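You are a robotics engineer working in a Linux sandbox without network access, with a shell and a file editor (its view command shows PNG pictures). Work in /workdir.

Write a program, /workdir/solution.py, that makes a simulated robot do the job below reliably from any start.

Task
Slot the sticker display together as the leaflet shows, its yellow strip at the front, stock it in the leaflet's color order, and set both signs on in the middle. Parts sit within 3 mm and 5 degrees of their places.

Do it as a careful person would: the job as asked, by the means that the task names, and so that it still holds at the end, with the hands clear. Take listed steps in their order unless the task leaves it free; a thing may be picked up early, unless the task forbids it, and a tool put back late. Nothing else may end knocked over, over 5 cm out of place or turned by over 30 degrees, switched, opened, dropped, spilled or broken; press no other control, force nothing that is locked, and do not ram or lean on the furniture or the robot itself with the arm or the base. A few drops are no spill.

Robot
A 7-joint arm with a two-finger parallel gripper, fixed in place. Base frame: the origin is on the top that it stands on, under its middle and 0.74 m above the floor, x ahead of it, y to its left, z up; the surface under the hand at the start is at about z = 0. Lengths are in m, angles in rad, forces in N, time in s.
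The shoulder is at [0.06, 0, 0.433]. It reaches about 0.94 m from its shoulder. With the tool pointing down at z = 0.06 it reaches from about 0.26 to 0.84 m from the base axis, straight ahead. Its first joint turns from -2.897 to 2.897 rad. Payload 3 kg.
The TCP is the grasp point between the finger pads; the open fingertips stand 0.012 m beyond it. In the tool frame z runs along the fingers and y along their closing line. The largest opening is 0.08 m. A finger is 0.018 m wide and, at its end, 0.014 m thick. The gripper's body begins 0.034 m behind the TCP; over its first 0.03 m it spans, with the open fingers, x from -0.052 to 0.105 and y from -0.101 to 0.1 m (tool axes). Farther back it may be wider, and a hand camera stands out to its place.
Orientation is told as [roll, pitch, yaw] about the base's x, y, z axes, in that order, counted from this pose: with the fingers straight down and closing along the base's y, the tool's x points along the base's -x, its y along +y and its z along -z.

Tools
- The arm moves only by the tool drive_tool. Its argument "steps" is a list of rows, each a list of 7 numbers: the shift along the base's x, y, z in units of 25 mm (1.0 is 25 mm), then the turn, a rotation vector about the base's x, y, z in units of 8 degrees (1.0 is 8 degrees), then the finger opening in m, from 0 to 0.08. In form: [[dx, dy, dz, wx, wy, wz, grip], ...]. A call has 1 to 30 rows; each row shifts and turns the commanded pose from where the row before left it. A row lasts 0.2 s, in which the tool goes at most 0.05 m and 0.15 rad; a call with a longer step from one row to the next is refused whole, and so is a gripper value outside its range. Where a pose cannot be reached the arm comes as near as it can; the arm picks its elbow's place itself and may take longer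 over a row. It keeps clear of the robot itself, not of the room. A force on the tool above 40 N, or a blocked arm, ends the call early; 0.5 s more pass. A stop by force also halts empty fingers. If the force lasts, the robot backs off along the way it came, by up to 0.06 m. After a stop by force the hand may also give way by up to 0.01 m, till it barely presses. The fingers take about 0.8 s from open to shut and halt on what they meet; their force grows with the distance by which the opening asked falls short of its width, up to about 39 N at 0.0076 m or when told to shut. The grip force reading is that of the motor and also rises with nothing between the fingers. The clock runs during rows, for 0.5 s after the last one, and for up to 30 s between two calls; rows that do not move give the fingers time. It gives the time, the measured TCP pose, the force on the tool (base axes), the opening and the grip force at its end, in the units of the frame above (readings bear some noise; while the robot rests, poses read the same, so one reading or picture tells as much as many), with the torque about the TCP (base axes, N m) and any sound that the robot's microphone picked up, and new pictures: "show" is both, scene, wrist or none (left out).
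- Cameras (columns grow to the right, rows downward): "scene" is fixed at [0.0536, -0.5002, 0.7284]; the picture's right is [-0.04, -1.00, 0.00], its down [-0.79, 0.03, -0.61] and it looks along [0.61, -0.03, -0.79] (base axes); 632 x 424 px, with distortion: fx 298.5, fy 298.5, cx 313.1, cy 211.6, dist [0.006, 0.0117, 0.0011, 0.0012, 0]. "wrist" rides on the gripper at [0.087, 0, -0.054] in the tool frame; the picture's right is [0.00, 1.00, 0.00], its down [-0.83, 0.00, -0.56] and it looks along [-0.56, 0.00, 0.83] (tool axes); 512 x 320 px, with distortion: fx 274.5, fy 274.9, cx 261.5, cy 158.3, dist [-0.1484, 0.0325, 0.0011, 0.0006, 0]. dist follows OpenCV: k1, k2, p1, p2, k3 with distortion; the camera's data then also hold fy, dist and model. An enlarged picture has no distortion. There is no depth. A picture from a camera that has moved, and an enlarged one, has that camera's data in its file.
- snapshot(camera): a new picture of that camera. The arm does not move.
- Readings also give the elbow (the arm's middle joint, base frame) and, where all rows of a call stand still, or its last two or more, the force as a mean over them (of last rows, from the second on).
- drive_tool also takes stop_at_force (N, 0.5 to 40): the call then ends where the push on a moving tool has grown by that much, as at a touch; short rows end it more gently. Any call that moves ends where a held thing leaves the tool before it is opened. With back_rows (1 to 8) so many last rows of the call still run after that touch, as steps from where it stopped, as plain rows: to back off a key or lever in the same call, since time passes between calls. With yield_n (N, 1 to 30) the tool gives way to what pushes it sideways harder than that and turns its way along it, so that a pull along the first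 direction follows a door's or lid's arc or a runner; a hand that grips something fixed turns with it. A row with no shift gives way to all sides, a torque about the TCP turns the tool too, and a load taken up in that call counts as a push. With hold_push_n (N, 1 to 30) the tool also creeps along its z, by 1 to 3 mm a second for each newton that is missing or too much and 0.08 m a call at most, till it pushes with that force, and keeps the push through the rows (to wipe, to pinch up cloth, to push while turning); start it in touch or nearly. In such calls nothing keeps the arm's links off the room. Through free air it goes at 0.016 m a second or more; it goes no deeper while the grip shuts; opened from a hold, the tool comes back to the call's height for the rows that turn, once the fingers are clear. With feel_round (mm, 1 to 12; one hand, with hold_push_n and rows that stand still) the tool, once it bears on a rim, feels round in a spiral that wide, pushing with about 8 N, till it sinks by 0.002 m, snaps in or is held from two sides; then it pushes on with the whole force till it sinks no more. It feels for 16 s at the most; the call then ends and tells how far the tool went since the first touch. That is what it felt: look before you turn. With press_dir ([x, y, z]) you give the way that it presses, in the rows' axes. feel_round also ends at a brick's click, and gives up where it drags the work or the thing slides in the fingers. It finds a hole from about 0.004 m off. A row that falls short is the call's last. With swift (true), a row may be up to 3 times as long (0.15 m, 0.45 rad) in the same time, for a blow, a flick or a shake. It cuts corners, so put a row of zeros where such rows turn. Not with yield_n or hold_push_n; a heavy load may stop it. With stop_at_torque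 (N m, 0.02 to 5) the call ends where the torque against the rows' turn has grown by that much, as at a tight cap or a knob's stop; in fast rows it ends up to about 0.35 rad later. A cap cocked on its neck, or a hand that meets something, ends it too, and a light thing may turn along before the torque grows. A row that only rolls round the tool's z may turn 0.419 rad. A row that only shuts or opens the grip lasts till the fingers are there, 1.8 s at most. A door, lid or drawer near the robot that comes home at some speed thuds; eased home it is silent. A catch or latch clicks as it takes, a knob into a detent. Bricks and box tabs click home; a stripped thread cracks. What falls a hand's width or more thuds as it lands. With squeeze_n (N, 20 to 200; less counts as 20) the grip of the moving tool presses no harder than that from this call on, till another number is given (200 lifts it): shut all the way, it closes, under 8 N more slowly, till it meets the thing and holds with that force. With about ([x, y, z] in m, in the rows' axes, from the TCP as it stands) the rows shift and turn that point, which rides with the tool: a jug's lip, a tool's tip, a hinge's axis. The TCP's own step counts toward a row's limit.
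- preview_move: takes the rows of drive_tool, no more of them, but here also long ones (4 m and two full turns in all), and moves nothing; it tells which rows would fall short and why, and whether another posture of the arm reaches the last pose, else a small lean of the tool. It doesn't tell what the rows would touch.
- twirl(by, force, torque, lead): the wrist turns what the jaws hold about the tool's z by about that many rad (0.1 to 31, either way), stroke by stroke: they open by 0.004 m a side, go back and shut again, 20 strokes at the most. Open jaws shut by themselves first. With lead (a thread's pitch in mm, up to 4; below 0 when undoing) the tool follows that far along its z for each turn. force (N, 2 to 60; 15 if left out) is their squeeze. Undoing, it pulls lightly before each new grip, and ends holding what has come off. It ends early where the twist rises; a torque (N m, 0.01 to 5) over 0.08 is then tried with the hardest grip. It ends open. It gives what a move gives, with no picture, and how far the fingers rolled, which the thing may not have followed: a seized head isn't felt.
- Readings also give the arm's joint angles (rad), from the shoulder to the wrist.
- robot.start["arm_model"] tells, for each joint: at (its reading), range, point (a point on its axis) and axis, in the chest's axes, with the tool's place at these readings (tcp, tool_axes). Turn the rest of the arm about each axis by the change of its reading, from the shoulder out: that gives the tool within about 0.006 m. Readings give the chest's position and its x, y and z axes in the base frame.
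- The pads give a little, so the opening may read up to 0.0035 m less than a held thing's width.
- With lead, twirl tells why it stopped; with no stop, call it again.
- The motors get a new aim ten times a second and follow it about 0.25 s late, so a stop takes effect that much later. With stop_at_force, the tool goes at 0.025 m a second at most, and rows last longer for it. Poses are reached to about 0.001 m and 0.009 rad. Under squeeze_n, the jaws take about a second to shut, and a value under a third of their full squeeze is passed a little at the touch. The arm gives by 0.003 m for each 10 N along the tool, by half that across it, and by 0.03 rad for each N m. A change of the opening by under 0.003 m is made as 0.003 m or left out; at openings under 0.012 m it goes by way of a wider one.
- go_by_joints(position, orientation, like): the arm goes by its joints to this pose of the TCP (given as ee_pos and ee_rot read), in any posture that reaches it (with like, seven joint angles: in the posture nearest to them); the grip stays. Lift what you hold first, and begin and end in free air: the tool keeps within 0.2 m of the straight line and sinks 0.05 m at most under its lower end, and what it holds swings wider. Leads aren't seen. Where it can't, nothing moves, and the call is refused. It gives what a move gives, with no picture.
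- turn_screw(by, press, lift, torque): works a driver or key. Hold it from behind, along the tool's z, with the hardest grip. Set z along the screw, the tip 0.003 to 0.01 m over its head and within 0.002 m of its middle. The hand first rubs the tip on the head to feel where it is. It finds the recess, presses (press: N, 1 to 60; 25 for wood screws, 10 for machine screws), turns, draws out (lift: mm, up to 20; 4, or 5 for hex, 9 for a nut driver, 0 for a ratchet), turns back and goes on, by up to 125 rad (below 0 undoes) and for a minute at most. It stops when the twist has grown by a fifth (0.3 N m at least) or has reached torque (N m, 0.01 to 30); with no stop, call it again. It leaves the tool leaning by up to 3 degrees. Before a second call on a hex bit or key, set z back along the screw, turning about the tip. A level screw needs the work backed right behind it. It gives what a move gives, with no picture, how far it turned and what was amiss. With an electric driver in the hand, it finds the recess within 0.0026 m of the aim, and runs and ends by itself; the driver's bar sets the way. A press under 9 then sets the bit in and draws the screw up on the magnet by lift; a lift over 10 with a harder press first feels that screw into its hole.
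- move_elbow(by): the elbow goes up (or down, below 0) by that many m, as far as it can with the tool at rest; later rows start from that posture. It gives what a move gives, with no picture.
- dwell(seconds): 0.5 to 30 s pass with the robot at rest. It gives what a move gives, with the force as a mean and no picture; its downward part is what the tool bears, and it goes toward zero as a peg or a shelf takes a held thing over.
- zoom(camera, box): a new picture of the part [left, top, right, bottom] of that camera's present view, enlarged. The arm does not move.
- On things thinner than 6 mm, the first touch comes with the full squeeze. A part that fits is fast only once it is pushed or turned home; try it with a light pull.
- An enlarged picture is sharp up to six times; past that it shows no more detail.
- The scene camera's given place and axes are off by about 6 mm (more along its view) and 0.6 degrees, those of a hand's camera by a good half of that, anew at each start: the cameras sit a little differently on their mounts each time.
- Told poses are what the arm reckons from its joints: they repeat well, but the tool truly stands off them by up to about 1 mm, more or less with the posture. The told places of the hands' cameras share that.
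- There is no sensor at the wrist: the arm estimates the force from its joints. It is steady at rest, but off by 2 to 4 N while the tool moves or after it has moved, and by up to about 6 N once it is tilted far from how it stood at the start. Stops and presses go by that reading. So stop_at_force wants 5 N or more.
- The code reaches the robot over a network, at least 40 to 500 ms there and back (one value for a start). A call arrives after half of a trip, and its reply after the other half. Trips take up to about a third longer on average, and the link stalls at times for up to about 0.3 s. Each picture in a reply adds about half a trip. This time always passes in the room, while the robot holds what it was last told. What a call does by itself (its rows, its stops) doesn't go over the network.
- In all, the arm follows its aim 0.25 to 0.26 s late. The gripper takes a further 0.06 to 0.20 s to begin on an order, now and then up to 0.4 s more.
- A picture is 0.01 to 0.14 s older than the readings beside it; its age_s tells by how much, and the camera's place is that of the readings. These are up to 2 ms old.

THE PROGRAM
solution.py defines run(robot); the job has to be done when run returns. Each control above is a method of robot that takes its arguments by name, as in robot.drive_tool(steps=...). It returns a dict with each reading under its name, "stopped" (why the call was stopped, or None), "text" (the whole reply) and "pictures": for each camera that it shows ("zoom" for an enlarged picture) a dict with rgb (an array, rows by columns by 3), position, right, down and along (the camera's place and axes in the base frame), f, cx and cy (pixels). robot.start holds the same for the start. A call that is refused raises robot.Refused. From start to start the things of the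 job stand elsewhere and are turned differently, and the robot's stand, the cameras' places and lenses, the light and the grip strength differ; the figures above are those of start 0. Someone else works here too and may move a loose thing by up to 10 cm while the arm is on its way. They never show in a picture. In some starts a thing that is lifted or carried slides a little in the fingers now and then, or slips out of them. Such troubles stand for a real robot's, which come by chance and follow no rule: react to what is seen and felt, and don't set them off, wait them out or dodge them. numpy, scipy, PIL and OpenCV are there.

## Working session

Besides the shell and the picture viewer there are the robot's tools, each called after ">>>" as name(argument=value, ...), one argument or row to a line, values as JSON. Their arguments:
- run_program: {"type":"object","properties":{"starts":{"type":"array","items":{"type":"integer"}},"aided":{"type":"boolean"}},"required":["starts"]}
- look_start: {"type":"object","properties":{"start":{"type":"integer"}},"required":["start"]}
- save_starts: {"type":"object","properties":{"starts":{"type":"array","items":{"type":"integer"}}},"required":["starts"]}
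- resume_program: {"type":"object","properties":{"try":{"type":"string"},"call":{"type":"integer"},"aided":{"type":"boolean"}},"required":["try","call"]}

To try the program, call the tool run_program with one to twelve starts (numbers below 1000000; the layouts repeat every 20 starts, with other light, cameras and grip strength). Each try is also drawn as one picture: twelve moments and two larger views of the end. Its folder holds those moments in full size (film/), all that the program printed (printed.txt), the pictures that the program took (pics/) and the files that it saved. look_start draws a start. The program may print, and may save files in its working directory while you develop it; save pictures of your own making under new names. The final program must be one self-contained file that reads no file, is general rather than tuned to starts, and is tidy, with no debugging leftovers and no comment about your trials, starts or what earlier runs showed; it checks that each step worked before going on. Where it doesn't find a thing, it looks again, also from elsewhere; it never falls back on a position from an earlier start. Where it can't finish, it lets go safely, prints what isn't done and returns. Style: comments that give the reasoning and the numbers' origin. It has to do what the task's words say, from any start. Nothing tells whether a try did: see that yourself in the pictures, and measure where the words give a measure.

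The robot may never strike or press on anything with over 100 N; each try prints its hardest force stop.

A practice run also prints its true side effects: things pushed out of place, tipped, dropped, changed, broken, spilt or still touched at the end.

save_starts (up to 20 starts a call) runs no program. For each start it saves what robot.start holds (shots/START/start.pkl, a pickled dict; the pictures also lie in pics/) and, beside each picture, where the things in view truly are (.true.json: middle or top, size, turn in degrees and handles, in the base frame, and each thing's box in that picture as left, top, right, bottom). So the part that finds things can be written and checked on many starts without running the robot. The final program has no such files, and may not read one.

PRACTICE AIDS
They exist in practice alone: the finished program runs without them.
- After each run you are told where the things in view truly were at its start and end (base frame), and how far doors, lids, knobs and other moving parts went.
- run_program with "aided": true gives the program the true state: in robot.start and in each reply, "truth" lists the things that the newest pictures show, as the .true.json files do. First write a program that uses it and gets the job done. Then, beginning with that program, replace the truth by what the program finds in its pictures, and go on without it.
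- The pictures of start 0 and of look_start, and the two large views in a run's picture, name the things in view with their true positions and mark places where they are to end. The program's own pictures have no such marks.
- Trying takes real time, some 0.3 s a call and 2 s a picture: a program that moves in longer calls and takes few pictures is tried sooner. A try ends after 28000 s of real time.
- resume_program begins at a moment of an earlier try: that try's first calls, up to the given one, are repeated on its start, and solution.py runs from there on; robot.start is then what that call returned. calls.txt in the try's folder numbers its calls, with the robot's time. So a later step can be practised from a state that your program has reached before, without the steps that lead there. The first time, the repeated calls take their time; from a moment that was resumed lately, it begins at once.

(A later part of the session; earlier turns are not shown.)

```bash
cd /workdir && for s in 62 66 67; do grep -B4 -A3 -m1 "lower h=1[67]" runs/019_start$s/log.txt | cut -c1-150; echo; done; grep -B5 -A3 "lower h=4[45]" runs/019_start68/log.txt | head -14 | cut -c1-150; grep -B5 -A12 "took small sign (0 0 31)" runs/019_start71/log.txt | cut -c1-120 | tail -14
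```

```text
[306  542s]   last look 1.86 (-0.0 -0.2 0.0)(-0.1 -0.0 -0.1)  TRUE-est (-0 1 1) tilt 0/0 yaw -0
[310  548s]   held merit 1.74 (0.4 -0.0 0.0)(0.0 0.1 -0.0) gap 16.4  TRUE-est (0 2 1) tilt 0/0 yaw -0
[311  548s]   took pink box (18 0 60) w 17 open 24 gap 16.4 lean 0 roll 0 price 1.13 r 0.77  TRUE-est (-0 1 1) tilt 0/0 yaw -0
[313  551s]   held merit 1.84 (-0.2 0.0 0.2)(-0.0 0.0 -0.0) gap 16.4  TRUE-est (-0 0 1) tilt 1/0 yaw 0
[315  557s]   lower h=17.2 off (-1.5 -1.2) F (-0 -1 2) 
[316  558s]   lower h=17.1 off (-0.3 1.1) F (1 -2 0) 
[317  560s]   lower h=17.0 off (-0.3 0.2) F (0 -2 0) 
[318  561s]   lower h=17.2 off (0.6 -0.6) F (1 -2 0) 

[360  790s]   last look 1.93 (0.1 -0.0 0.6)(-0.1 -0.0 -0.3)  TRUE-est (-1 0 1) tilt 0/0 yaw 0
[364  797s]   held merit 1.86 (0.8 -0.1 0.0)(0.1 0.3 -0.0) gap 16.6  TRUE-est (-2 1 2) tilt 0/0 yaw 0
[365  797s]   took purple box (-18 0 60) w 17 open 35 gap 16.6 lean 0 roll 0 price 0.47 r 0.72  TRUE-est (-1 0 2) tilt 0/0 yaw -0
[367  802s]   held merit 1.81 (-0.0 0.0 0.1)(0.0 0.0 -0.0) gap 16.6  TRUE-est (-2 1 2) tilt 1/0 yaw 0
[369  808s]   lower h=17.2 off (0.6 -0.6) F (-0 1 1) 
[370  810s]   lower h=17.3 off (-0.5 0.3) F (-2 -1 0) 
[371  812s]   lower h=17.3 off (0.4 -0.5) F (-0 -1 1) 
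[372  814s]   lower h=17.5 off (0.6 0.1) F (-0 1 -1) 

[507  871s]   held merit 1.56 (-0.2 -0.0 0.1)(0.2 0.0 -0.1) gap 16.5  TRUE-est (-1 0 1) tilt 1/0 yaw 0
[508  871s]   took purple box (-18 0 60) w 17 open 28 gap 16.5 lean 0 roll 0 price 0.57 r 0.68  TRUE-est (-1 1 1) tilt 0/0 yaw -0
[510  875s]   held merit 1.64 (0.4 0.0 0.0)(0.1 -0.0 -0.0) gap 16.5  TRUE-est (-1 1 1) tilt 1/0 yaw 0
[511  875s]   display True share 0.78 (0.4 0.2 1.0)(-0.0 -0.0 -0.3)
[512  880s]   lower h=16.9 off (-0.4 -0.2) F (0 -2 1) 
[513  881s]   lower h=16.7 off (-0.0 1.0) F (-1 -2 1) 
[514  882s]   lower h=16.9 off (-0.3 -0.8) F (-1 -1 1) 
[515  884s]   lower h=16.8 off (1.0 -0.2) F (0 -0 1) 

[229  427s] RED BOX real 2060 cpu 50
[233  433s]   last look 1.90 (-0.3 0.1 -0.3)(-0.0 0.1 -0.2)  TRUE-est (0 -1 1) tilt 0/0 yaw 0
[237  438s]   held merit 1.75 (0.1 0.0 -0.1)(0.0 0.2 0.0) gap 16.3  TRUE-est (-0 -1 1) tilt 0/0 yaw 1
[238  438s]   took red box (0 0 63) w 17 open 30 gap 16.3 lean 0 roll 0 price 0.69 r 0.69  TRUE-est (0 -1 0) tilt 0/0 yaw 0
[240  442s]   held merit 1.75 (0.7 0.1 -0.1)(-0.1 -0.3 0.0) gap 16.3  TRUE-est (-1 -0 1) tilt 0/0 yaw -0
[242  446s]   lower h=44.5 off (-0.2 -1.7) F (-0 2 0) 
[243  447s]   lower h=44.0 off (0.7 0.4) F (-1 0 0) 
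[244  449s]   lower h=43.5 off (-0.2 0.2) F (1 -1 1) 
[245  450s]   lower h=42.3 off (-0.3 -0.4) F (-0 2 0) 
[246  452s]   lower h=41.6 off (0.1 -0.1) F (1 0 -2) 
[165  265s]   last look 1.56 (0.0 -0.5 -0.3)(-0.2 0.0 0.0) 
[168  269s]   took small sign (0 0 31) w 36 open 47 gap 35.6 lean 0 roll 0 price 0.43 r 0.59 
[170  273s]   held merit 1.66 (0.7 0.0 0.4)(0.0 -0.1 -0.0) gap 35.6 
[171  273s]   display True share 0.72 (0.6 0.3 -0.0)(0.1 -0.0 0.1)
[172  275s]   lower h=8.7 off (0.2 -0.8) F (1 0 2) 
[173  276s]   lower h=9.2 off (0.4 0.2) F (0 -0 2) 
[174  278s]   lower h=9.3 off (-0.3 -0.0) F (2 -0 0) 
[175  279s]   lower h=9.3 off (-0.2 0.8) F (1 -0 2) 
[176  281s]   lower h=9.2 off (0.7 0.0) F (2 0 2) 
[177  282s]   lower h=8.4 off (-0.5 -0.3) F (-0 0 0) 
[179  283s]   held merit 1.52 (-0.5 -0.0 0.6)(0.0 -0.2 -0.0) gap 35.6 
[180  283s]   display True share 0.75 (-0.1 0.2 -0.2)(0.0 0.0 0.3)
[181  286s]   lower h=9.1 off (-0.2 -0.4) F (0 -0 0) 
[182  287s]   lower h=9.7 off (0.4 0.9) F (1 -1 1) 
```

```bash
cd /workdir && ls -la . src dev && wc -l src/* && cat build.sh && cat src/10_geometry.py
```

```text
.:
total 108
drwxr-xr-x 11 agent agent  4096 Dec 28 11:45 .
drwxr-xr-x 22 root  root   4096 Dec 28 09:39 ..
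drwx------  3 agent agent  4096 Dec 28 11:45 .config
drwxr-xr-x  2 agent agent  4096 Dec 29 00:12 __pycache__
-rwxr-xr-x  1 agent agent   225 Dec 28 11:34 build.sh
drwxr-xr-x  2 agent agent  4096 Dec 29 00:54 dev
drwxr-xr-x  2 agent agent  4096 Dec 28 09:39 pics
drwxr-xr-x 64 agent agent  4096 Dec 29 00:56 runs
drwxr-xr-x 22 agent agent  4096 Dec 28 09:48 shots
-rw-r--r--  1 agent agent 49466 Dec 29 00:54 solution.py
drwxr-xr-x  2 agent agent  4096 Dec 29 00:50 src
drwxr-xr-x  3 agent agent  4096 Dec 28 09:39 start0
drwxr-xr-x  2 agent agent  4096 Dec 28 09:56 v

dev:
total 18528
drwxr-xr-x  2 agent agent     4096 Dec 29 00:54 .
drwxr-xr-x 11 agent agent     4096 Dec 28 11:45 ..
-rw-r--r--  1 agent agent      120 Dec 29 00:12 cfg.json
-rw-r--r--  1 agent agent     5453 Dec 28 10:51 dims.py
-rw-r--r--  1 agent agent     2470 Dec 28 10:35 ex1.py
-rw-r--r--  1 agent agent     1708 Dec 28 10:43 ex2.py
-rw-r--r--  1 agent agent     1735 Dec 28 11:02 ex3.py
-rw-r--r--  1 agent agent     2333 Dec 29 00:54 ex4.py
-rw-r--r--  1 agent agent      870 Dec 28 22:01 gains.pkl
-rw-r--r--  1 agent agent      288 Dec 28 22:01 gains.py
-rw-r--r--  1 agent agent     6840 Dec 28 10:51 geom_old.py
-rw-r--r--  1 agent agent    10045 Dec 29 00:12 hooks.py
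-rw-r--r--  1 agent agent     2340 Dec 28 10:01 lib0.py
-rw-r--r--  1 agent agent      545 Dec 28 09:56 mont.py
-rw-r--r--  1 agent agent     3227 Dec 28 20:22 off.py
-rw-r--r--  1 agent agent     2958 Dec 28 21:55 replay.py
-rw-r--r--  1 agent agent 18868778 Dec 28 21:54 samples.pkl
-rw-r--r--  1 agent agent     2033 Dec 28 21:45 samples.py
-rw-r--r--  1 agent agent      838 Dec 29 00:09 slides.py
-rw-r--r--  1 agent agent      779 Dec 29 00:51 tries.py
-rw-r--r--  1 agent agent     1779 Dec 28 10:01 util.py
-rw-r--r--  1 agent agent      786 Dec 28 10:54 vis.py

src:
total 116
drwxr-xr-x  2 agent agent  4096 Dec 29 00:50 .
drwxr-xr-x 11 agent agent  4096 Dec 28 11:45 ..
-rw-r--r--  1 agent agent 11027 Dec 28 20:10 10_geometry.py
-rw-r--r--  1 agent agent  4977 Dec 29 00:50 20_kit.py
-rw-r--r--  1 agent agent 21733 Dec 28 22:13 30_vision.py
-rw-r--r--  1 agent agent  9396 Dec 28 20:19 40_arm.py
-rw-r--r--  1 agent agent  7993 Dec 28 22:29 45_parts.py
-rw-r--r--  1 agent agent 20143 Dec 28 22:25 50_bench.py
-rw-r--r--  1 agent agent 22552 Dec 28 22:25 60_job.py
  260 src/10_geometry.py
  109 src/20_kit.py
  368 src/30_vision.py
  193 src/40_arm.py
  141 src/45_parts.py
  351 src/50_bench.py
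  438 src/60_job.py
 1860 total
#!/bin/bash
cd /workdir
if [ "$1" = final ]; then cat src/*.py > solution.py; else cat src/*.py dev/hooks.py > solution.py; fi
python -m py_compile solution.py && python -m pyflakes solution.py 2>/dev/null; wc -l solution.py
import collections
import contextlib
import functools
import itertools

import cv2
import numpy as np
from scipy.ndimage import distance_transform_edt
from scipy.optimize import linear_sum_assignment
from scipy.spatial import ConvexHull
from scipy.spatial.transform import Rotation

MM = 0.001
DEG = np.pi / 180
EX, EY, EZ = np.eye(3)


# ----------------------------------------------------------------------------
# Frames: 4 x 4 matrices, metres
# ----------------------------------------------------------------------------

def frame(origin=(0, 0, 0), axes=None):
    T = np.eye(4)
    T[:3, 3] = origin
    if axes is not None:
        T[:3, :3] = axes
    return T


def shift(x=0.0, y=0.0, z=0.0):
    return frame((x, y, z))


def turn(axis, angle):
    return frame(axes=Rotation.from_rotvec(np.asarray(axis, float) * angle).as_matrix())


def twist(six):
    """The frame for a shift (three numbers) and a rotation vector (three more); or many at once."""
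    six = np.array(six, float)
    T = np.zeros(six.shape[:-1] + (4, 4))
    T[..., :3, :3] = Rotation.from_rotvec(six[..., 3:].reshape(-1, 3)).as_matrix().reshape(T[..., :3, :3].shape)
    T[..., :3, 3], T[..., 3, 3] = six[..., :3], 1
    return T


def untwist(T):
    return np.r_[T[:3, 3], Rotation.from_matrix(T[:3, :3]).as_rotvec()]


def inverse(T):
    # Not by the transpose: with that, rounding errors would treble at each refit of a pose.
    return np.linalg.inv(T)


def apply(T, points):
    return np.asarray(points, float) @ T[:3, :3].T + T[:3, 3]


def unit(v):
    v = np.asarray(v, float)
    return v / np.maximum(np.linalg.norm(v, axis=-1, keepdims=True), 1e-12)


def heading(v):
    return np.arctan2(v[1], v[0])


def apart(A, B):
    """Distance and angle between two frames."""
    six = untwist(inverse(A) @ B)
    return np.linalg.norm(six[:3]), np.linalg.norm(six[3:])


def between(A, B, share):
    """The frame that share of the way from A to B, on a straight line and the short way round."""
    spin = Rotation.from_matrix(B[:3, :3] @ A[:3, :3].T).as_rotvec()
    return frame(A[:3, 3] + share * (B[:3, 3] - A[:3, 3]),
                 Rotation.from_rotvec(share * spin).as_matrix() @ A[:3, :3])


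def corners_of(low, high):
    return np.array(list(itertools.product(*zip(low, high))), float)


def distance_to_blocks(points, blocks):
    """From the nearest point to the nearest block (low and high corner); zero if one lies inside."""
    outside = np.maximum(0, np.maximum(blocks[:, None, 0] - points, points - blocks[:, None, 1]))
    return np.sqrt((outside ** 2).sum(2).min())


def scatter(count, dimensions):
    """Evenly spread points in the unit square or cube (an additive recurrence: no grid, no clumps)."""
    root = 2.0
    for _ in range(20):
        root = (1 + root) ** (1 / (dimensions + 1))
    return (0.5 + np.outer(np.arange(count), root ** -np.arange(1, dimensions + 1.0))) % 1


class Shape:
    """A rigid thing in its own frame, built in millimetres and kept in metres.

    It has four descriptions: points along its edges and coloured specks on its faces (both
    are matched with pictures), convex solids (they hide what is behind them) and points on
    its skin (for clearances).
    """

    def __init__(self, colour, speck_area=4.0):
        self.colour = colour
        self.speck_area = speck_area
        self.edge_step = 0.4 * speck_area ** 0.5
        # One row per edge point: place, direction, the normals of the two faces that meet
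        # there, and the way to the brighter side where that is known.
        self.edges = np.zeros((0, 5, 3))
        self.specks = np.zeros((0, 2, 3))     # place and normal
        self.paints = np.zeros(0, "U8")       # each speck's colour
        self.solids = []
        self.skin = np.zeros((0, 3))
        self.vertices = np.zeros((0, 3))

    def edge(self, a, b, normal, other, bright=(0, 0, 0)):
        count = max(1, int(np.linalg.norm(b - a) / self.edge_step))
        rows = np.empty((count, 5, 3))
        rows[:, 0] = (a + np.outer((np.arange(count) + 0.5) / count, b - a)) * MM
        rows[:, 1:] = [unit(b - a), normal, other, bright]
        self.edges = np.concatenate([self.edges, rows])

    @staticmethod
    def within(outline, normal, points):
        flat = np.delete(np.eye(3), np.argmax(abs(normal)), axis=1)
        polygon = (outline @ flat).astype(np.float32)
        return np.array([cv2.pointPolygonTest(polygon, tuple(p), False) >= 0 for p in points @ flat], bool)

    def face(self, outline, normal):
        outline = np.array(outline)
        u = unit(outline[1] - outline[0]) if len(outline) == 4 else np.eye(3)[np.argmin(abs(normal))]
        axes = np.array([u, np.cross(normal, u)])
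        flat = (outline - outline[0]) @ axes.T
        size = np.ptp(flat, axis=0)
        points = outline[0] + (flat.min(0) + size * scatter(round(size.prod() / self.speck_area), 2)) @ axes
        points = points[self.within(outline, normal, points)]
        rows = np.stack([points * MM, np.tile(normal, (len(points), 1))], 1)
        self.specks = np.concatenate([self.specks, rows])
        self.paints = np.append(self.paints, [self.colour] * len(points))

    def solid(self, vertices):
        vertices, step = np.array(vertices, float), 2 * self.speck_area ** 0.5
        hull = ConvexHull(vertices)
        self.solids.append(np.unique(np.round(hull.equations, 6), axis=0) * [1, 1, 1, MM])
        self.vertices = np.concatenate([self.vertices, vertices * MM])
        points = [self.skin / MM, vertices]
        for triangle in vertices[hull.simplices]:
            a, b, c = min(itertools.permutations(triangle), key=lambda t: np.linalg.norm(t[2] - t[1]))
            for s in np.linspace(0, 1, int(np.linalg.norm(b - a) / step) + 2):
                p, q = a + s * (b - a), a + s * (c - a)
                points.append(np.linspace(p, q, int(np.linalg.norm(q - p) / step) + 2))
        points = np.concatenate(points)
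        _, first = np.unique(np.round(points / (0.7 * step)), axis=0, return_index=True)
        self.skin = np.concatenate([points[first], vertices]) * MM
        return self

    def prism(self, outline, low, high, axis):
        """Edges and faces of an anticlockwise outline drawn out along x (0), y (1) or z (2)."""
        u, v = np.delete(np.eye(3), axis, axis=0)
        w = np.eye(3)[axis]
        points = [a * u + b * v for a, b in outline]
        steps = [np.subtract(q, p) for p, q in zip(outline, outline[1:] + outline[:1])]
        normals = [unit(d[1] * u - d[0] * v) for d in steps]
        for i, p in enumerate(points):
            q = points[(i + 1) % len(points)]
            self.face([p + low * w, q + low * w, q + high * w, p + high * w], normals[i])
            self.edge(p + low * w, q + low * w, normals[i], -w)
            self.edge(p + high * w, q + high * w, normals[i], w)
            if normals[i] @ normals[i - 1] < 0.9:
                self.edge(p + low * w, p + high * w, normals[i], normals[i - 1])
        self.face([p + low * w for p in points], -w)
        self.face([p + high * w for p in points], w)
        return self

    def block(self, low, high):
        (x0, y0, z0), (x1, y1, z1) = low, high
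        return self.prism([(x0, y0), (x1, y0), (x1, y1), (x0, y1)], z0, z1, 2).solid(corners_of(low, high))

    def plate(self, lower, upper, thickness):
        """A sheet in the x-z plane between two profiles, both given from left to right."""
        self.prism(lower + upper[::-1], -thickness / 2, thickness / 2, 1)
        cuts = sorted({x for x, _ in lower + upper})
        for x0, x1 in zip(cuts, cuts[1:]):
            self.solid([(x, y, np.interp(x + nudge, *zip(*profile)))
                        for x, nudge in ((x0, 1e-6), (x1, -1e-6)) for profile in (lower, upper)
                        for y in (-thickness / 2, thickness / 2)])
        return self

    def mark(self, outline, normal, colour, brightness=0):
        """Print or a hole on a face. No colour: any will do. Its rim counts as an edge where the
        inside is known to be brighter (1) or darker (-1) than the outside."""
        outline = np.array(outline, float)
        on = np.nonzero((self.specks[:, 1] @ normal > 0.9)
                        & (abs((self.specks[:, 0] / MM - outline[0]) @ normal) < 0.5))[0]
        self.paints[on[self.within(outline, normal, self.specks[on, 0] / MM)]] = colour
        for a, b in zip(outline, np.roll(outline, -1, axis=0)) if brightness else ():
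            inward = np.cross(normal, unit(b - a))
            self.edge(a, b, normal, normal, brightness * inward * np.sign(inward @ (outline.mean(0) - a)))
        return self

    def colours(self):
        return [self.colour] + sorted(set(self.paints) - {self.colour, ""})

    def probes(self):
        return Probes(self)

    def corners(self):
        return corners_of(self.vertices.min(0), self.vertices.max(0))

    @property
    def size(self):
        return np.ptp(self.vertices, axis=0)

    @property
    def middle(self):
        return self.corners.mean(0)


class Probes:
    """Places at which a picture is asked about a shape: the specks, which should show their
    colour, and a halo 2 mm outside the edges, which should not where an edge is the outline."""

    def __init__(self, shape):
        specks, paints = shape.specks[shape.paints != ""], shape.paints[shape.paints != ""]
        halo = shape.edges[:, 0] + 2 * MM * unit(shape.edges[:, 2] + shape.edges[:, 3])
        hull = ConvexHull(shape.vertices).equations
        outer = ((halo @ hull[:, :3].T + hull[:, 3]).max(1) > MM) & ~shape.edges[:, 4].any(1)
        self.place = np.r_[specks[:, 0], halo[outer]].astype(np.float32)
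        self.normals = [np.r_[specks[:, 1], shape.edges[outer, k]].astype(np.float32) for k in (2, 3)]
        self.paint = np.r_[[shape.colours.index(paint) for paint in paints], [0] * outer.sum()]
        self.sign = np.r_[[1] * len(specks), [-1] * outer.sum()].astype(np.float32)
        # The halo counts as a band 3 mm wide.
        self.area = np.where(self.sign > 0, shape.speck_area, 3 * shape.edge_step).astype(np.float32) * MM ** 2

    def cover(self, eyes, pick=slice(None)):
        """The area that each probe stands for, as seen from each eye."""
        place = self.place[pick]
        first, second = (eyes @ n[pick].T - (place * n[pick]).sum(1) for n in self.normals)
        distance = np.sqrt((eyes ** 2).sum(1)[:, None] - 2 * eyes @ place.T + (place ** 2).sum(1))
        return self.area[pick] * np.where(self.sign[pick] > 0, np.maximum(first, 0) / distance, first * second < 0)


def oblong(centre, length, width, u=EX, v=EY):
    return [np.array(centre) + i * length / 2 * u + j * width / 2 * v
            for i, j in ((-1, -1), (1, -1), (1, 1), (-1, 1))]


def circle(centre, radius, u=EX, v=EY, count=20):
    return [np.array(centre) + radius * (np.cos(a) * u + np.sin(a) * v)
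            for a in np.arange(count) * 2 * np.pi / count]
```

```bash
cd /workdir && cat src/20_kit.py
```

```text
# ----------------------------------------------------------------------------
# The kit. All sizes (mm) were measured in enlarged pictures of its parts.
# A part's frame sits under its middle, x along it, z up. The display's frame sits on the
# middle of the base's top, x to the right and y to the back as seen from the yellow strip.
# ----------------------------------------------------------------------------

# Brown is sought before orange: it may pass for orange, but not the other way round.
BOX_COLOURS = ("red", "brown", "orange", "yellow", "green", "teal", "blue", "purple", "pink")
MAT_HEIGHT = 9
BASE_HEIGHT = 18
SIDE_X = 74.55                                # the two slots
SLOT_DEPTH = 8
PEG_Y = (-2.5, 22.0)                          # low step, high step
PEG_HEIGHT = 9
RAIL_Y = (-36.75, -12.25, 12.25, 36.75)       # the sides' notches; the last takes the back panel
RISE = 24                                     # from one tier to the next
BOX_PITCH = 47


def base_shape():
    shape = Shape("wood", 9.0).block((-100, -68, -BASE_HEIGHT), (100, 68, 0))
    for x in (-SIDE_X, SIDE_X):
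        shape.mark(oblong((x, 0, 0), 7.3, 101.1), EZ, "", -1)
    shape.mark(oblong((0, -59.55, 0.4), 150.1, 10.9), EZ, "", -1)
    return shape.mark(oblong((0, -59.55, 0.4), 146.9, 7.8), EZ, "yellow", 1)


def step_shape(height):
    shape = Shape("wood").block((-70.75, -11.85, 0), (70.75, 11.85, height))
    for x in (-45, 45):
        shape.mark(circle((x, 0, 0), 3.5), -EZ, "", -1).mark(circle((x, 0, height), 3.5), EZ, "", -1)
    return shape


def side_shape():
    upper = []
    for tier, x in enumerate(RAIL_Y):
        top, floor = 30 + RISE * tier, 19 + RISE * tier if tier < 3 else 79
        upper += [(x - 8, top)] if tier else [(-50, top - 3), (-47, top)]
        upper += [(x - 4.4, top), (x - 2.9, top - 1.5), (x - 2.9, floor), (x + 2.9, floor), (x + 2.9, top - 1.5)]
    upper += [(x + 4.4, top), (46, top), (50, top - 4)]
    return Shape("mint").plate([(-50, 2), (-48, 0), (48, 0), (50, 2)], upper, 6)


def rail_shape(height):
    half = [(69.6, 0), (71.1, 1.5), (71.1, height / 2), (77.9, height / 2), (77.9, 1.5), (79.4, 0),
            (86.5, 0), (89.5, 3)]
    upper = [(-89.5, height - 3), (-86.5, height), (86.5, height), (89.5, height - 3)]
    return Shape("white").plate([(-x, z) for x, z in half[::-1]] + half, upper, 5)


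def holder_shape(length):
    """The two bars between which a side or a rail stands on the mat."""
    shape = Shape("wood").solid(corners_of((-length / 2, 3.4, 0), (length / 2, 10, 10)))
    return shape.solid(corners_of((-length / 2, -10, 0), (length / 2, -3.4, 10)))


def box_shape(colour):
    shape = Shape(colour).block((-23, -8.5, 0), (23, 8.5, 64))
    for normal in (EY, -EY):
        # The white ring lies nearer the top, so it tells which end is up.
        shape.mark(circle(8.5 * normal + 41 * EZ, 17.5, EX, EZ), normal, "white", 1)
        shape.mark(circle(8.5 * normal + 41 * EZ, 11.5, EX, EZ), normal, "")
        shape.mark(oblong(8.5 * normal + 12 * EZ, 38, 8, EX, EZ), normal, "")
    return shape


def sign_shape(colour, leg, width, height, picture):
    """A board 3 mm thick on a forked foot."""
    shape = Shape(colour, width / 36).block((-width / 2, -1.5, leg + 3), (width / 2, 1.5, height))
    shape.prism([(-4.1, 0), (-2.9, 0), (-2.9, leg), (2.9, leg), (2.9, 0), (4.1, 0), (4.1, leg + 3), (-4.1, leg + 3)],
                -15, 15, 0)
    for y0, y1, z0 in ((-4.1, -2.9, 0), (2.9, 4.1, 0), (-2.9, 2.9, leg)):
        shape.solid(corners_of((-15, y0, z0), (15, y1, leg + 3)))
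    for normal in (EY, -EY):
        shape.mark(oblong(1.5 * normal + picture[0] * EZ, *picture[1:], EX, EZ), normal, "")
    return shape


PLAN_MIDDLE = np.array([151, 0, 44.7])    # the leaflet's view from above: where it is, and its scale
PLAN_SCALE = 0.45


def leaflet_shape():
    """An A3 sheet, with twelve drawings in three rows; it is read from its -y side."""
    shape = Shape("white", 36.0).block((-210, 0, 0), (210, 3, 297))
    for x, z in itertools.product((-151, -50, 50, 151), (45, 131, 217)):
        shape.mark(oblong((x, 0, z), 70, 54, EX, EZ), -EY, "")
    shape.mark(oblong(PLAN_MIDDLE, 200 * PLAN_SCALE, 136 * PLAN_SCALE, EX, EZ), -EY, "wood", -1)
    return shape.mark(oblong(PLAN_MIDDLE, 179 * PLAN_SCALE, 84 * PLAN_SCALE, EX, EZ), -EY, "")


def mat_shape():
    return Shape("mat", 100.0).block((-380, -180, -1), (380, 180, 0))


def table_shape():
    """The wood round the mat, in the mat's frame."""
    shape = Shape("wood", 1e5)
    for side in (-1, 1):
        shape.solid(corners_of((side * 378, -2000, -2), (side * 2000, 2000, -1)))
        shape.solid(corners_of((-2000, side * 178, -2), (2000, side * 2000, -1)))
    return shape


def pedestal_shape():
    """The robot's own slab and column, in the base frame."""
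    shape = Shape("black", 25.0).solid(corners_of((-215, -135, 0), (150, 225, 103)))
    return shape.solid(corners_of((-110, -90, 103), (130, 90, 300)))
```

```bash
cd /workdir && cat src/30_vision.py
```

```text
# ----------------------------------------------------------------------------
# Seeing: colours give a thing's rough pose, its edges the exact one
# ----------------------------------------------------------------------------

# Each colour from deep shade to full light, as a camera of average gain shows it.
PALETTE = {
    "mat": ((26, 42, 61), (40, 57, 78), (62, 79, 103), (88, 108, 137)),
    "wood": ((47, 35, 6), (72, 57, 27), (121, 97, 61), (199, 163, 115)),
    "white": ((68, 66, 56), (89, 88, 78), (132, 130, 121), (205, 202, 190)),
    "mint": ((20, 48, 32), (38, 69, 55), (73, 102, 84), (122, 162, 142)),
    "amber": ((74, 52, 2), (115, 88, 8), (137, 105, 16), (180, 137, 30)),
    "red": ((46, 1, 1), (84, 5, 3), (127, 21, 14), (190, 43, 38)),
    "orange": ((79, 39, 1), (115, 59, 3), (165, 87, 13), (232, 123, 30)),
    "yellow": ((84, 70, 1), (120, 100, 3), (165, 142, 16), (229, 192, 33)),
    "green": ((2, 42, 5), (6, 67, 17), (27, 99, 33), (57, 140, 66)),
    "teal": ((1, 44, 42), (2, 66, 66), (11, 100, 96), (28, 144, 138)),
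    "blue": ((1, 16, 46), (2, 31, 74), (14, 54, 116), (43, 89, 170)),
    "purple": ((22, 2, 44), (43, 7, 68), (70, 30, 100), (110, 63, 151)),
    "pink": ((76, 23, 48), (106, 48, 74), (158, 88, 112), (233, 136, 169)),
    "brown": ((27, 9, 1), (46, 23, 3), (76, 40, 14), (108, 67, 39)),
}
LOOK_ALIKES = {"orange": "brown", "yellow": "amber", "amber": "yellow"}     # what may pass for each, in shade


def tint(rgb):
    """Two numbers for the hue and its strength, and the logarithm of the brightness."""
    r, g, b = np.moveaxis(np.asarray(rgb, np.float32) + 8, -1, 0)    # the offset calms grain in the dark
    total = r + g + b
    return np.stack([r - b, (2 * g - r - b) / 3 ** 0.5], -1) / total[..., None], np.log(total / 3)


def colour_misfit(rgb, colour, gain):
    """Squared distance from a colour of the palette, in units of its spread over light and shade."""
    hue, light = tint(rgb / gain)
    shades = np.concatenate([np.linspace(*pair, 4) for pair in itertools.pairwise(PALETTE[colour])])
    hues, lights = tint(np.minimum(shades, 255 / gain))     # a bright camera cuts off the strongest channel
    expected = np.stack([np.interp(light, lights, h) for h in hues.T], -1)
    strength, way, miss = np.linalg.norm(expected, axis=-1), unit(expected), hue - expected
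    grain = 0.9 / np.exp(light) / np.sqrt(gain.mean())
    along, across = (miss * way).sum(-1), miss[..., 0] * way[..., 1] - miss[..., 1] * way[..., 0]
    beyond = np.maximum(0, np.maximum(lights[0] - light, light - lights[-1]) - 0.12)
    return ((along / (0.02 + 0.1 * strength + grain)) ** 2 + (across / (0.008 + 0.035 * strength + grain)) ** 2
            + (beyond / 0.12) ** 2)


@functools.cache
def likeness_tables(gain):
    """How well each colour fits, beside the best one (0 to 1), for 64 levels of red, green and blue.
    The levels go by the square root, so they are finer in the dark."""
    rgb = (np.indices((64, 64, 64), np.float32).reshape(3, -1).T + 0.5) ** 2 / 16
    misfits = {colour: colour_misfit(rgb, colour, np.float32(gain)) for colour in PALETTE}
    best = np.minimum(np.min(list(misfits.values()), axis=0), 12)
    return {colour: (1 / (1 + np.exp(np.minimum(misfit - best - 3, 30)))).astype(np.float32)
            for colour, misfit in misfits.items()}


class Thing:
    def __init__(self, name, shape, pose=None):
        self.name, self.shape, self.pose = name, shape, pose

    @property
    def middle(self):
        return apply(self.pose, self.shape.middle)

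    def hit(self, eye, rays):
        """How far each ray from the eye goes till it enters the thing (infinity if it doesn't)."""
        eye, rays = apply(inverse(self.pose), eye), rays @ self.pose[:3, :3]

        def entry(planes, rays):
            # Shrunk a little, so that a solid does not hide its own edges.
            height, fall = planes[:, :3] @ eye + planes[:, 3] + 0.15 * MM, -planes[:, :3] @ rays.T + 1e-12
            cut = height[:, None] / fall
            first, last = np.where(fall > 0, cut, 0).max(0), np.where(fall < 0, cut, np.inf).min(0)
            return np.where(first < last, first, np.inf)

        low, high = self.shape.corners[[0, -1]]
        depth = entry(np.c_[np.r_[np.eye(3), -np.eye(3)], np.r_[-high, low]], rays)
        near = np.isfinite(depth)
        if near.any():
            depth[near] = np.min([entry(planes, rays[near]) for planes in self.shape.solids], axis=0)
        return depth


class Camera:
    """What is learnt about a camera: how it sits off its told pose, and the gain of its red, green and blue."""

    def __init__(self):
        self.error = np.zeros(6)
        self.gain = np.ones(3)


class View:
    """An enlarged (so undistorted) picture."""

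    def __init__(self, picture, camera, hand=None):
        self.camera, self.hand = camera, hand
        self.rgb = picture["rgb"].astype(np.float32)
        self.told = frame(picture["position"], Rotation.from_matrix(
            np.transpose([picture[key] for key in ("right", "down", "along")])).as_matrix())
        self.f, self.centre = picture["f"], np.array([picture["cx"], picture["cy"]])
        self.size = np.array(self.rgb.shape[1::-1])
        r, g, b = np.moveaxis((4 * np.sqrt(cv2.GaussianBlur(self.rgb, (0, 0), 0.6))).astype(np.int32), -1, 0)
        self.levels = (r * 64 + g) * 64 + b
        self.shadows = {}

    @property
    def pose(self):
        return self.told @ twist(self.camera.error)

    def likeness(self, colour):
        return likeness_tables(tuple(self.camera.gain))[colour][self.levels]

    def bluest(self):
        """The pixels of the largest blue patch. That is the mat, whatever the camera's gain."""
        blue = -cv2.blur(tint(self.rgb)[0][..., 0], (5, 5))
        _, patches = cv2.connectedComponents((blue > max(0.01, 0.35 * np.quantile(blue, 0.98))).astype(np.uint8))
        return patches == 1 + np.bincount(patches.ravel(), minlength=2)[1:].argmax()

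    def project(self, points):
        q = apply(inverse(self.pose), points)
        return q[..., :2] / np.maximum(q[..., 2:], 1e-3) * self.f + self.centre

    def shows(self, pixels, border=0):
        return ((pixels >= border) & (pixels <= self.size - 1 - border)).all(-1)

    def rays(self, pixels):
        return unit(np.c_[(pixels - self.centre) / self.f, np.ones(len(pixels))]) @ self.pose[:3, :3].T

    def on_level(self, pixels, z):
        """Where these pixels' rays come down to a height."""
        eye, rays = self.pose[:3, 3], self.rays(pixels)
        return eye + rays * ((z - eye[2]) / np.minimum(rays[:, 2], -1e-3))[:, None]

    def shadow(self, thing):
        """The distance to a thing at every other pixel, kept for as long as it stays put."""
        relative = inverse(self.pose) @ thing.pose
        if thing not in self.shadows or not np.array_equal(self.shadows[thing][0], relative):
            depth = np.full(self.size[::-1] // 2, np.inf, np.float32)
            outline = self.project(apply(thing.pose, thing.shape.corners)) / 2
            if apply(relative, thing.shape.corners)[:, 2].min() < 0:    # it reaches behind the camera
                outline = np.array([(0, 0), self.size])
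            x0, y0, x1, y1 = np.clip([outline.min(0), outline.max(0) + 1], 0, self.size // 2).astype(int).ravel()
            y, x = np.mgrid[y0:y1, x0:x1].reshape(2, -1)
            depth[y, x] = thing.hit(self.pose[:3, 3], self.rays(2 * np.c_[x, y] + 0.5))
            self.shadows[thing] = relative, depth
        return self.shadows[thing][1]


class Evidence:
    """What one view says for and against a shape at any pose, given the things known already."""

    def __init__(self, view, shape, others):
        self.view, self.shape = view, shape
        depth = np.full(view.size[::-1] // 2, 9.0, np.float32)
        taken = np.zeros(depth.shape, np.uint8)
        for other in others + ([view.hand] if view.hand else []):
            depth = np.minimum(depth, view.shadow(other))
            if {shape.colour, LOOK_ALIKES.get(shape.colour)} & set(other.shape.colours):
                taken |= np.isfinite(view.shadow(other))
        size, spread = tuple(view.size), np.ones((3, 3), np.uint8)
        self.depth = cv2.resize(cv2.erode(depth, spread), size, interpolation=cv2.INTER_NEAREST)
        taken = cv2.resize(cv2.dilate(taken, spread), size, interpolation=cv2.INTER_NEAREST) > 0
        self.votes = np.array([2 * view.likeness(colour) - 1 for colour in shape.colours])
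        # Colour that a known thing accounts for speaks neither for this one nor against it.
        self.votes[0][taken] = np.minimum(self.votes[0][taken], 0)

    def weigh(self, poses, count=160):
        """For each pose, in m^2: the votes' sum, the area that is seen, the area that faces the camera,
        and the area that is seen but says nothing."""
        view, probes = self.view, self.shape.probes
        relative = (inverse(view.pose) @ poses).astype(np.float32)
        eyes = -np.einsum("nij,ni->nj", relative[:, :3, :3], relative[:, :3, 3])
        # A few probes stand in for all, drawn by how much of the picture they take up.
        share = np.cumsum(probes.cover(eyes[::1 + len(eyes) // 8]).mean(0) + 0.02 * probes.area)
        pick = np.searchsorted(share, (np.arange(count) + 0.5) / count * share[-1])
        area = probes.cover(eyes, pick) * (share[-1] / count / np.diff(share, prepend=0)[pick])
        x, y, z = (relative[:, :3, :3] @ probes.place[pick].T + relative[:, :3, 3:]).transpose(1, 0, 2)
        z = np.maximum(z, 1e-3)
        u, v = x / z * view.f + view.centre[0] + 0.5, y / z * view.f + view.centre[1] + 0.5
        shown = (u >= 0) & (u < view.size[0]) & (v >= 0) & (v < view.size[1])
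        pixel = (v * shown).astype(np.int32) * view.size[0] + (u * shown).astype(np.int32)
        seen = area * (shown & (self.depth.take(pixel) > np.sqrt(x * x + y * y + z * z) - 3 * MM))
        votes = self.votes.take(pixel + probes.paint[pick] * self.depth.size) * probes.sign[pick]
        return np.array([(seen * votes).sum(1), seen.sum(1), area.sum(1), (seen * (votes == 0)).sum(1)])


def climb(evidence, poses, pivot, spread, rounds=12, tries=40):
    """Improves each pose by random steps, dropping the worst as it goes; returns the rest, best first.
    The spread is given along and about the pivot's axes."""
    rng = np.random.default_rng(0)
    for k in range(rounds):
        # Each step is of its own size and leaves some axes alone, or the weak axes would never settle.
        size = 0.88 ** k * 10 ** rng.uniform(-0.7, 0.2, (len(poses), tries, 1))
        steps = rng.normal(size=(len(poses), tries, 6)) * spread * size * (rng.random((len(poses), tries, 6)) < 0.45)
        steps[:, 0] = 0
        trials = (poses @ pivot)[:, None] @ twist(steps) @ inverse(pivot)
        votes = sum(e.weigh(trials.reshape(-1, 4, 4))[0] for e in evidence).reshape(len(poses), tries)
        order = np.argsort(-votes.max(1))[:max(1, len(poses) * 4 // 5)]
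        poses = trials[order, votes.argmax(1)[order]]
    return poses


def edge_offsets(view, thing, others, reach):
    """Looks across the thing's visible edges for the picture's own. Returns the edge points (base frame),
    the pixels by which each would move per metre, and the offsets found (nan where there is no edge)."""
    C = view.pose
    points, ways = apply(thing.pose, thing.shape.edges[:, 0]), thing.shape.edges[:, 1:] @ thing.pose[:3, :3].T
    rays = unit(points - C[:3, 3])
    facing = -np.einsum("nkj,nj->nk", ways[:, 1:3], rays)
    keep = np.nonzero(view.shows(view.project(points), 4) & (facing.max(1) > 0.08)
                      & (abs((ways[:, 0] * rays).sum(1)) < 0.97))[0]
    for other in {thing, view.hand, *others} - {None}:
        keep = keep[other.hit(C[:3, 3], rays[keep]) > np.linalg.norm(points[keep] - C[:3, 3], axis=1)]
    if not len(keep):
        return np.zeros((0, 3)), np.zeros((0, 3)), np.zeros(0)
    points, ways, facing = points[keep], ways[keep], facing[keep]

    q, pixels = apply(inverse(C), points), view.project(points)
    motion = (C[:3, :2].T - q[:, :2, None] / q[:, 2:, None] * C[:3, 2]) * (view.f / q[:, 2:, None])
    along = unit(np.einsum("nij,nj->ni", motion, ways[:, 0]))
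    across = along[:, ::-1] * [-1, 1]
    across *= np.where(np.einsum("ni,nij,nj->n", across, motion, ways[:, 1] + ways[:, 2]) < 0, -1, 1)[:, None]
    slope = np.einsum("ni,nij->nj", across, motion)     # on the outline it points outward

    def profile(image, offsets, aside=0):
        spots = (pixels + aside * along)[:, None] + offsets[:, None] * across[:, None]
        return cv2.remap(image, spots.astype(np.float32), None, cv2.INTER_LINEAR, borderMode=cv2.BORDER_REPLICATE)

    offsets = np.arange(-reach - 1.5, reach + 1.6, 0.5)
    rgb = sum(profile(view.rgb, offsets, aside) for aside in (-2, -1, 0, 1, 2)) / (5 * view.camera.gain)
    change = rgb[:, 4:] + rgb[:, 3:-1] - rgb[:, 1:-3] - rgb[:, :-4]
    strength, offsets = np.linalg.norm(change, axis=2), offsets[3:-3]
    strength[(slope * ways[:, 3]).sum(1)[:, None] * change.sum(2) < 0] = 0
    before, peak, after = strength[:, :-2], strength[:, 1:-1], strength[:, 2:]
    merit = (peak > before) * (peak >= after) * (peak > 14) * np.sqrt(peak) * np.exp(-(offsets / reach) ** 2)
    # On the outline, the thing's colour lies inside and seldom outside; a fold has it on both sides.
    own = view.likeness(thing.shape.colour)
    inside, outside = profile(own, offsets - 2), profile(own, offsets + 2)
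    merit *= 0.2 + np.where((facing.min(1) < 0.08)[:, None], inside * (1 - 0.7 * outside), np.maximum(inside, outside))
    best = np.arange(len(points)), merit.argmax(1)
    found = offsets[best[1]] + 0.25 * (after - before)[best] / np.maximum(2 * peak - before - after, 1e-6)[best]
    return points, slope, np.where(merit[best] > 0, found, np.nan)


def fit(group, views, others, pivot, spread, reaches=(4, 3, 2, 2), loose_camera=None, fingers=False):
    """Moves a group of things as one, till their edges lie on those in the views.

    The spread says how far it may be off, along and about the axes of the pivot (a frame in the base
    frame). With loose_camera (a spread, too) the camera's error is fitted along. Returns the share
    of the edge points that lie on an edge, and that share among the edges across the axis where it is least:
    a long thing that is off lengthwise still has most of its edges right.
    """
    camera = views[0].camera
    poses, error = [thing.pose for thing in group], camera.error
    scale = np.r_[spread, np.zeros(6) if loose_camera is None else loose_camera] + 1e-9
    state = np.zeros(12)
    for reach in reaches:
        here, rows, misses = pivot @ twist(state[:6] * scale[:6]), [], []
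        for view in views:
            for thing in group + ([view.hand] if fingers else []):
                points, slope, offsets = edge_offsets(view, thing, [t for t in group + others if t is not thing], reach)
                rows.append(np.hstack([sign * part @ T[:3, :3] for sign, T in ((thing in group, here), (-1, view.pose))
                                       for part in (slope, np.cross(points - T[:3, 3], slope))]) * scale)
                misses.append(offsets)
        J, miss = np.concatenate(rows), np.concatenate(misses)
        across, found = unit(J[:, :3] / scale[:3]) ** 2, np.isfinite(miss)
        J, miss = J[found], miss[found]
        step = np.zeros(12)
        for _ in range(6):
            # Neighbouring points err together, so each counts as if it were off by 2 pixels.
            weight = 0.25 / (1 + ((miss - J @ step) / max(0.4, reach / 5)) ** 2)
            stiffness = J.T @ (J * weight[:, None]) + np.eye(12)
            step = np.linalg.solve(stiffness, J.T @ (weight * miss) - state)
        state += step
        found[found] = abs(miss - J @ step) < 0.8
        move = pivot @ twist(state[:6] * scale[:6]) @ inverse(pivot)
        for thing, pose in zip(group, poses):
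            thing.pose = move @ pose
        if loose_camera is not None:
            camera.error = error + state[6:] * scale[6:]
    return found.sum() / max(len(found), 20), (found @ across / np.maximum(across.sum(0), 1)).min()


def agreement(thing, views, others):
    """How well the colours bear out a thing's pose (-1 to 1), and how many times over it is seen.
    Where it stands before something of its own colour, that counts half."""
    sums = np.array([Evidence(view, thing.shape, others).weigh(thing.pose[None], 400)[:, 0] for view in views])
    return (sums[:, 0] + 0.5 * sums[:, 3]).sum() / max(sums[:, 1].sum(), 1e-9), (sums[:, 1] / sums[:, 2]).sum()


Trial = collections.namedtuple("Trial", "score merit pose")


def refine(thing, views, others, pivot, near, far, hints=()):
    """Brings a pose up to date, and returns its merit (agreement plus share of edges). The pivot is in the
    thing's frame. The pose should be right within the near spread. If the pictures leave a doubt, the hints (other
    poses) are tried, and colour leads the way over the far spread; but one view says little about depth, so
    such a find has to be clearly better."""
    def tried(pose, spread, handicap):
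        thing.pose = pose
        share, weakest = fit([thing], views, others, pose @ pivot, spread, (6, 4, 3, 2) if handicap else (5, 3, 2, 2))
        merit = agreement(thing, views, others)[0] + share
        return Trial(merit + weakest - handicap if merit > 1.1 or not handicap else 0, merit, thing.pose)

    before = thing.pose
    trials = [tried(before, near, 0)]
    if trials[0].score < 2.3:
        evidence = [Evidence(view, thing.shape, others) for view in views]
        starts = [*hints, climb(evidence, before[None], pivot, np.array(far), 16)[0]]
        trials += [tried(pose, np.maximum(near, 0.4 * np.array(far)), 0.45) for pose in starts]
    _, merit, thing.pose = max(trials, key=lambda trial: trial.score)
    return merit


def guesses(evidence, stance, floor, slack, count):
    """Poses that lay some level edge of the shape along some bit of the outline of its colour."""
    rng, shape = np.random.default_rng(0), evidence[0].shape
    places, ways = apply(stance, shape.edges[:, 0]), shape.edges[:, 1] @ stance[:3, :3].T
    level = np.nonzero((abs(ways[:, 2]) < 0.01) & ~shape.edges[:, 4].any(1))[0]
    outlines = []
    for e in evidence:
        patch = cv2.morphologyEx((e.votes[0] > 0.1).astype(np.uint8), cv2.MORPH_OPEN, np.ones((2, 2), np.uint8))
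        lines = [c[:, 0] for c in cv2.findContours(patch, cv2.RETR_LIST, cv2.CHAIN_APPROX_NONE)[0] if len(c) > 24]
        chords = np.concatenate([np.c_[c, np.roll(c, 14, 0)] for c in lines] + [np.zeros((0, 4))]).reshape(-1, 2, 2)
        chords = chords[e.view.shows(chords, 2).all(1) & np.isfinite(floor(e.view.on_level(chords[:, 0], 0.03)))]
        outlines += [(e.view, chords)] if len(chords) else []
    poses = [np.zeros((0, 4, 4))]
    for view, chords in outlines:
        n = count // len(outlines)
        edge, chord = rng.choice(level, n), rng.choice(chords, n)
        underside = floor(view.on_level(chord[:, 0], 0.01 + places[edge, 2])) + rng.uniform(-slack, slack, n)
        a, b = (view.on_level(chord[:, k], np.nan_to_num(underside) + places[edge, 2]) for k in (0, 1))
        yaw = heading((b - a).T) - heading(ways[edge].T) + np.pi * rng.integers(2, size=n)
        turned = twist(np.outer(yaw, [0, 0, 0, 0, 0, 1]))
        turned[:, :3, 3] = (a + b) / 2 - np.einsum("nij,nj->ni", turned[:, :3, :3], places[edge])
        poses.append(turned[abs(turned[:, 2, 3] - floor(turned[:, :3, 3])) <= slack] @ stance)
    return np.concatenate(poses)


def search(thing, views, others, stances, floor, slack=0.003, lean=0.0):
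    """Looks for a thing that rests in one of these stances. floor(points) gives the height of its underside
    there, give or take the slack, and nan where it can't be. Returns (merit, pose) of the best find."""
    shape, finds = thing.shape, [(0.0, None)]
    evidence = [Evidence(view, shape, others) for view in views]
    for stance in stances if views else ():
        poses = guesses(evidence, stance, floor, slack, 3000)
        votes = sum(e.weigh(poses, 64)[0] for e in evidence) if len(poses) else np.zeros(0)
        order = np.argsort(-votes)
        poses = poses[order[votes[order] > 0.5 * votes.max(initial=0)]]
        x, y, _ = np.ptp(apply(stance, shape.corners), axis=0)
        spread = np.r_[0.003 + 0.05 * x, 0.003 + 0.05 * y, 0.001, lean, 0, 0.008 / max(x, y)]
        # Colour alone may favour a look-alike, so the three best places each get to show their edges.
        for _ in range(3):
            if not len(poses) or max(merit for merit, _ in finds) > 1.5:
                break
            offsets = apply(stance @ inverse(poses[0]), poses[:, :3, :3] @ shape.middle + poses[:, :3, 3])
            here = (abs(offsets[:, :2]) < 0.015 + 0.25 * np.array([x, y])).all(1)
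            watching = [e for e in evidence if e.weigh(poses[:1], 32)[1].any()]
            if watching:
                pose = climb(watching, poses[here][:10], inverse(stance), spread)[0]
                trial, showing = Thing(thing.name, shape, pose), [e.view for e in watching]
                share, _ = fit([trial], showing, others, pose @ inverse(stance), [0.003, 0.003, slack, lean + 0.004, 0.004, 0.05])
                sums = np.array([e.weigh(trial.pose[None], 400)[:, 0] for e in watching])
                lowest = apply(trial.pose, shape.corners)[:, 2].min()
                if (sums[:, 1] / sums[:, 2]).sum() > 0.4 and abs(lowest - floor(trial.middle)) < 2.3 * slack:
                    finds.append((sums[:, 0].sum() / sums[:, 1].sum() + share, trial.pose))
            poses = poses[~here]
    return max(finds, key=lambda find: find[0])
```

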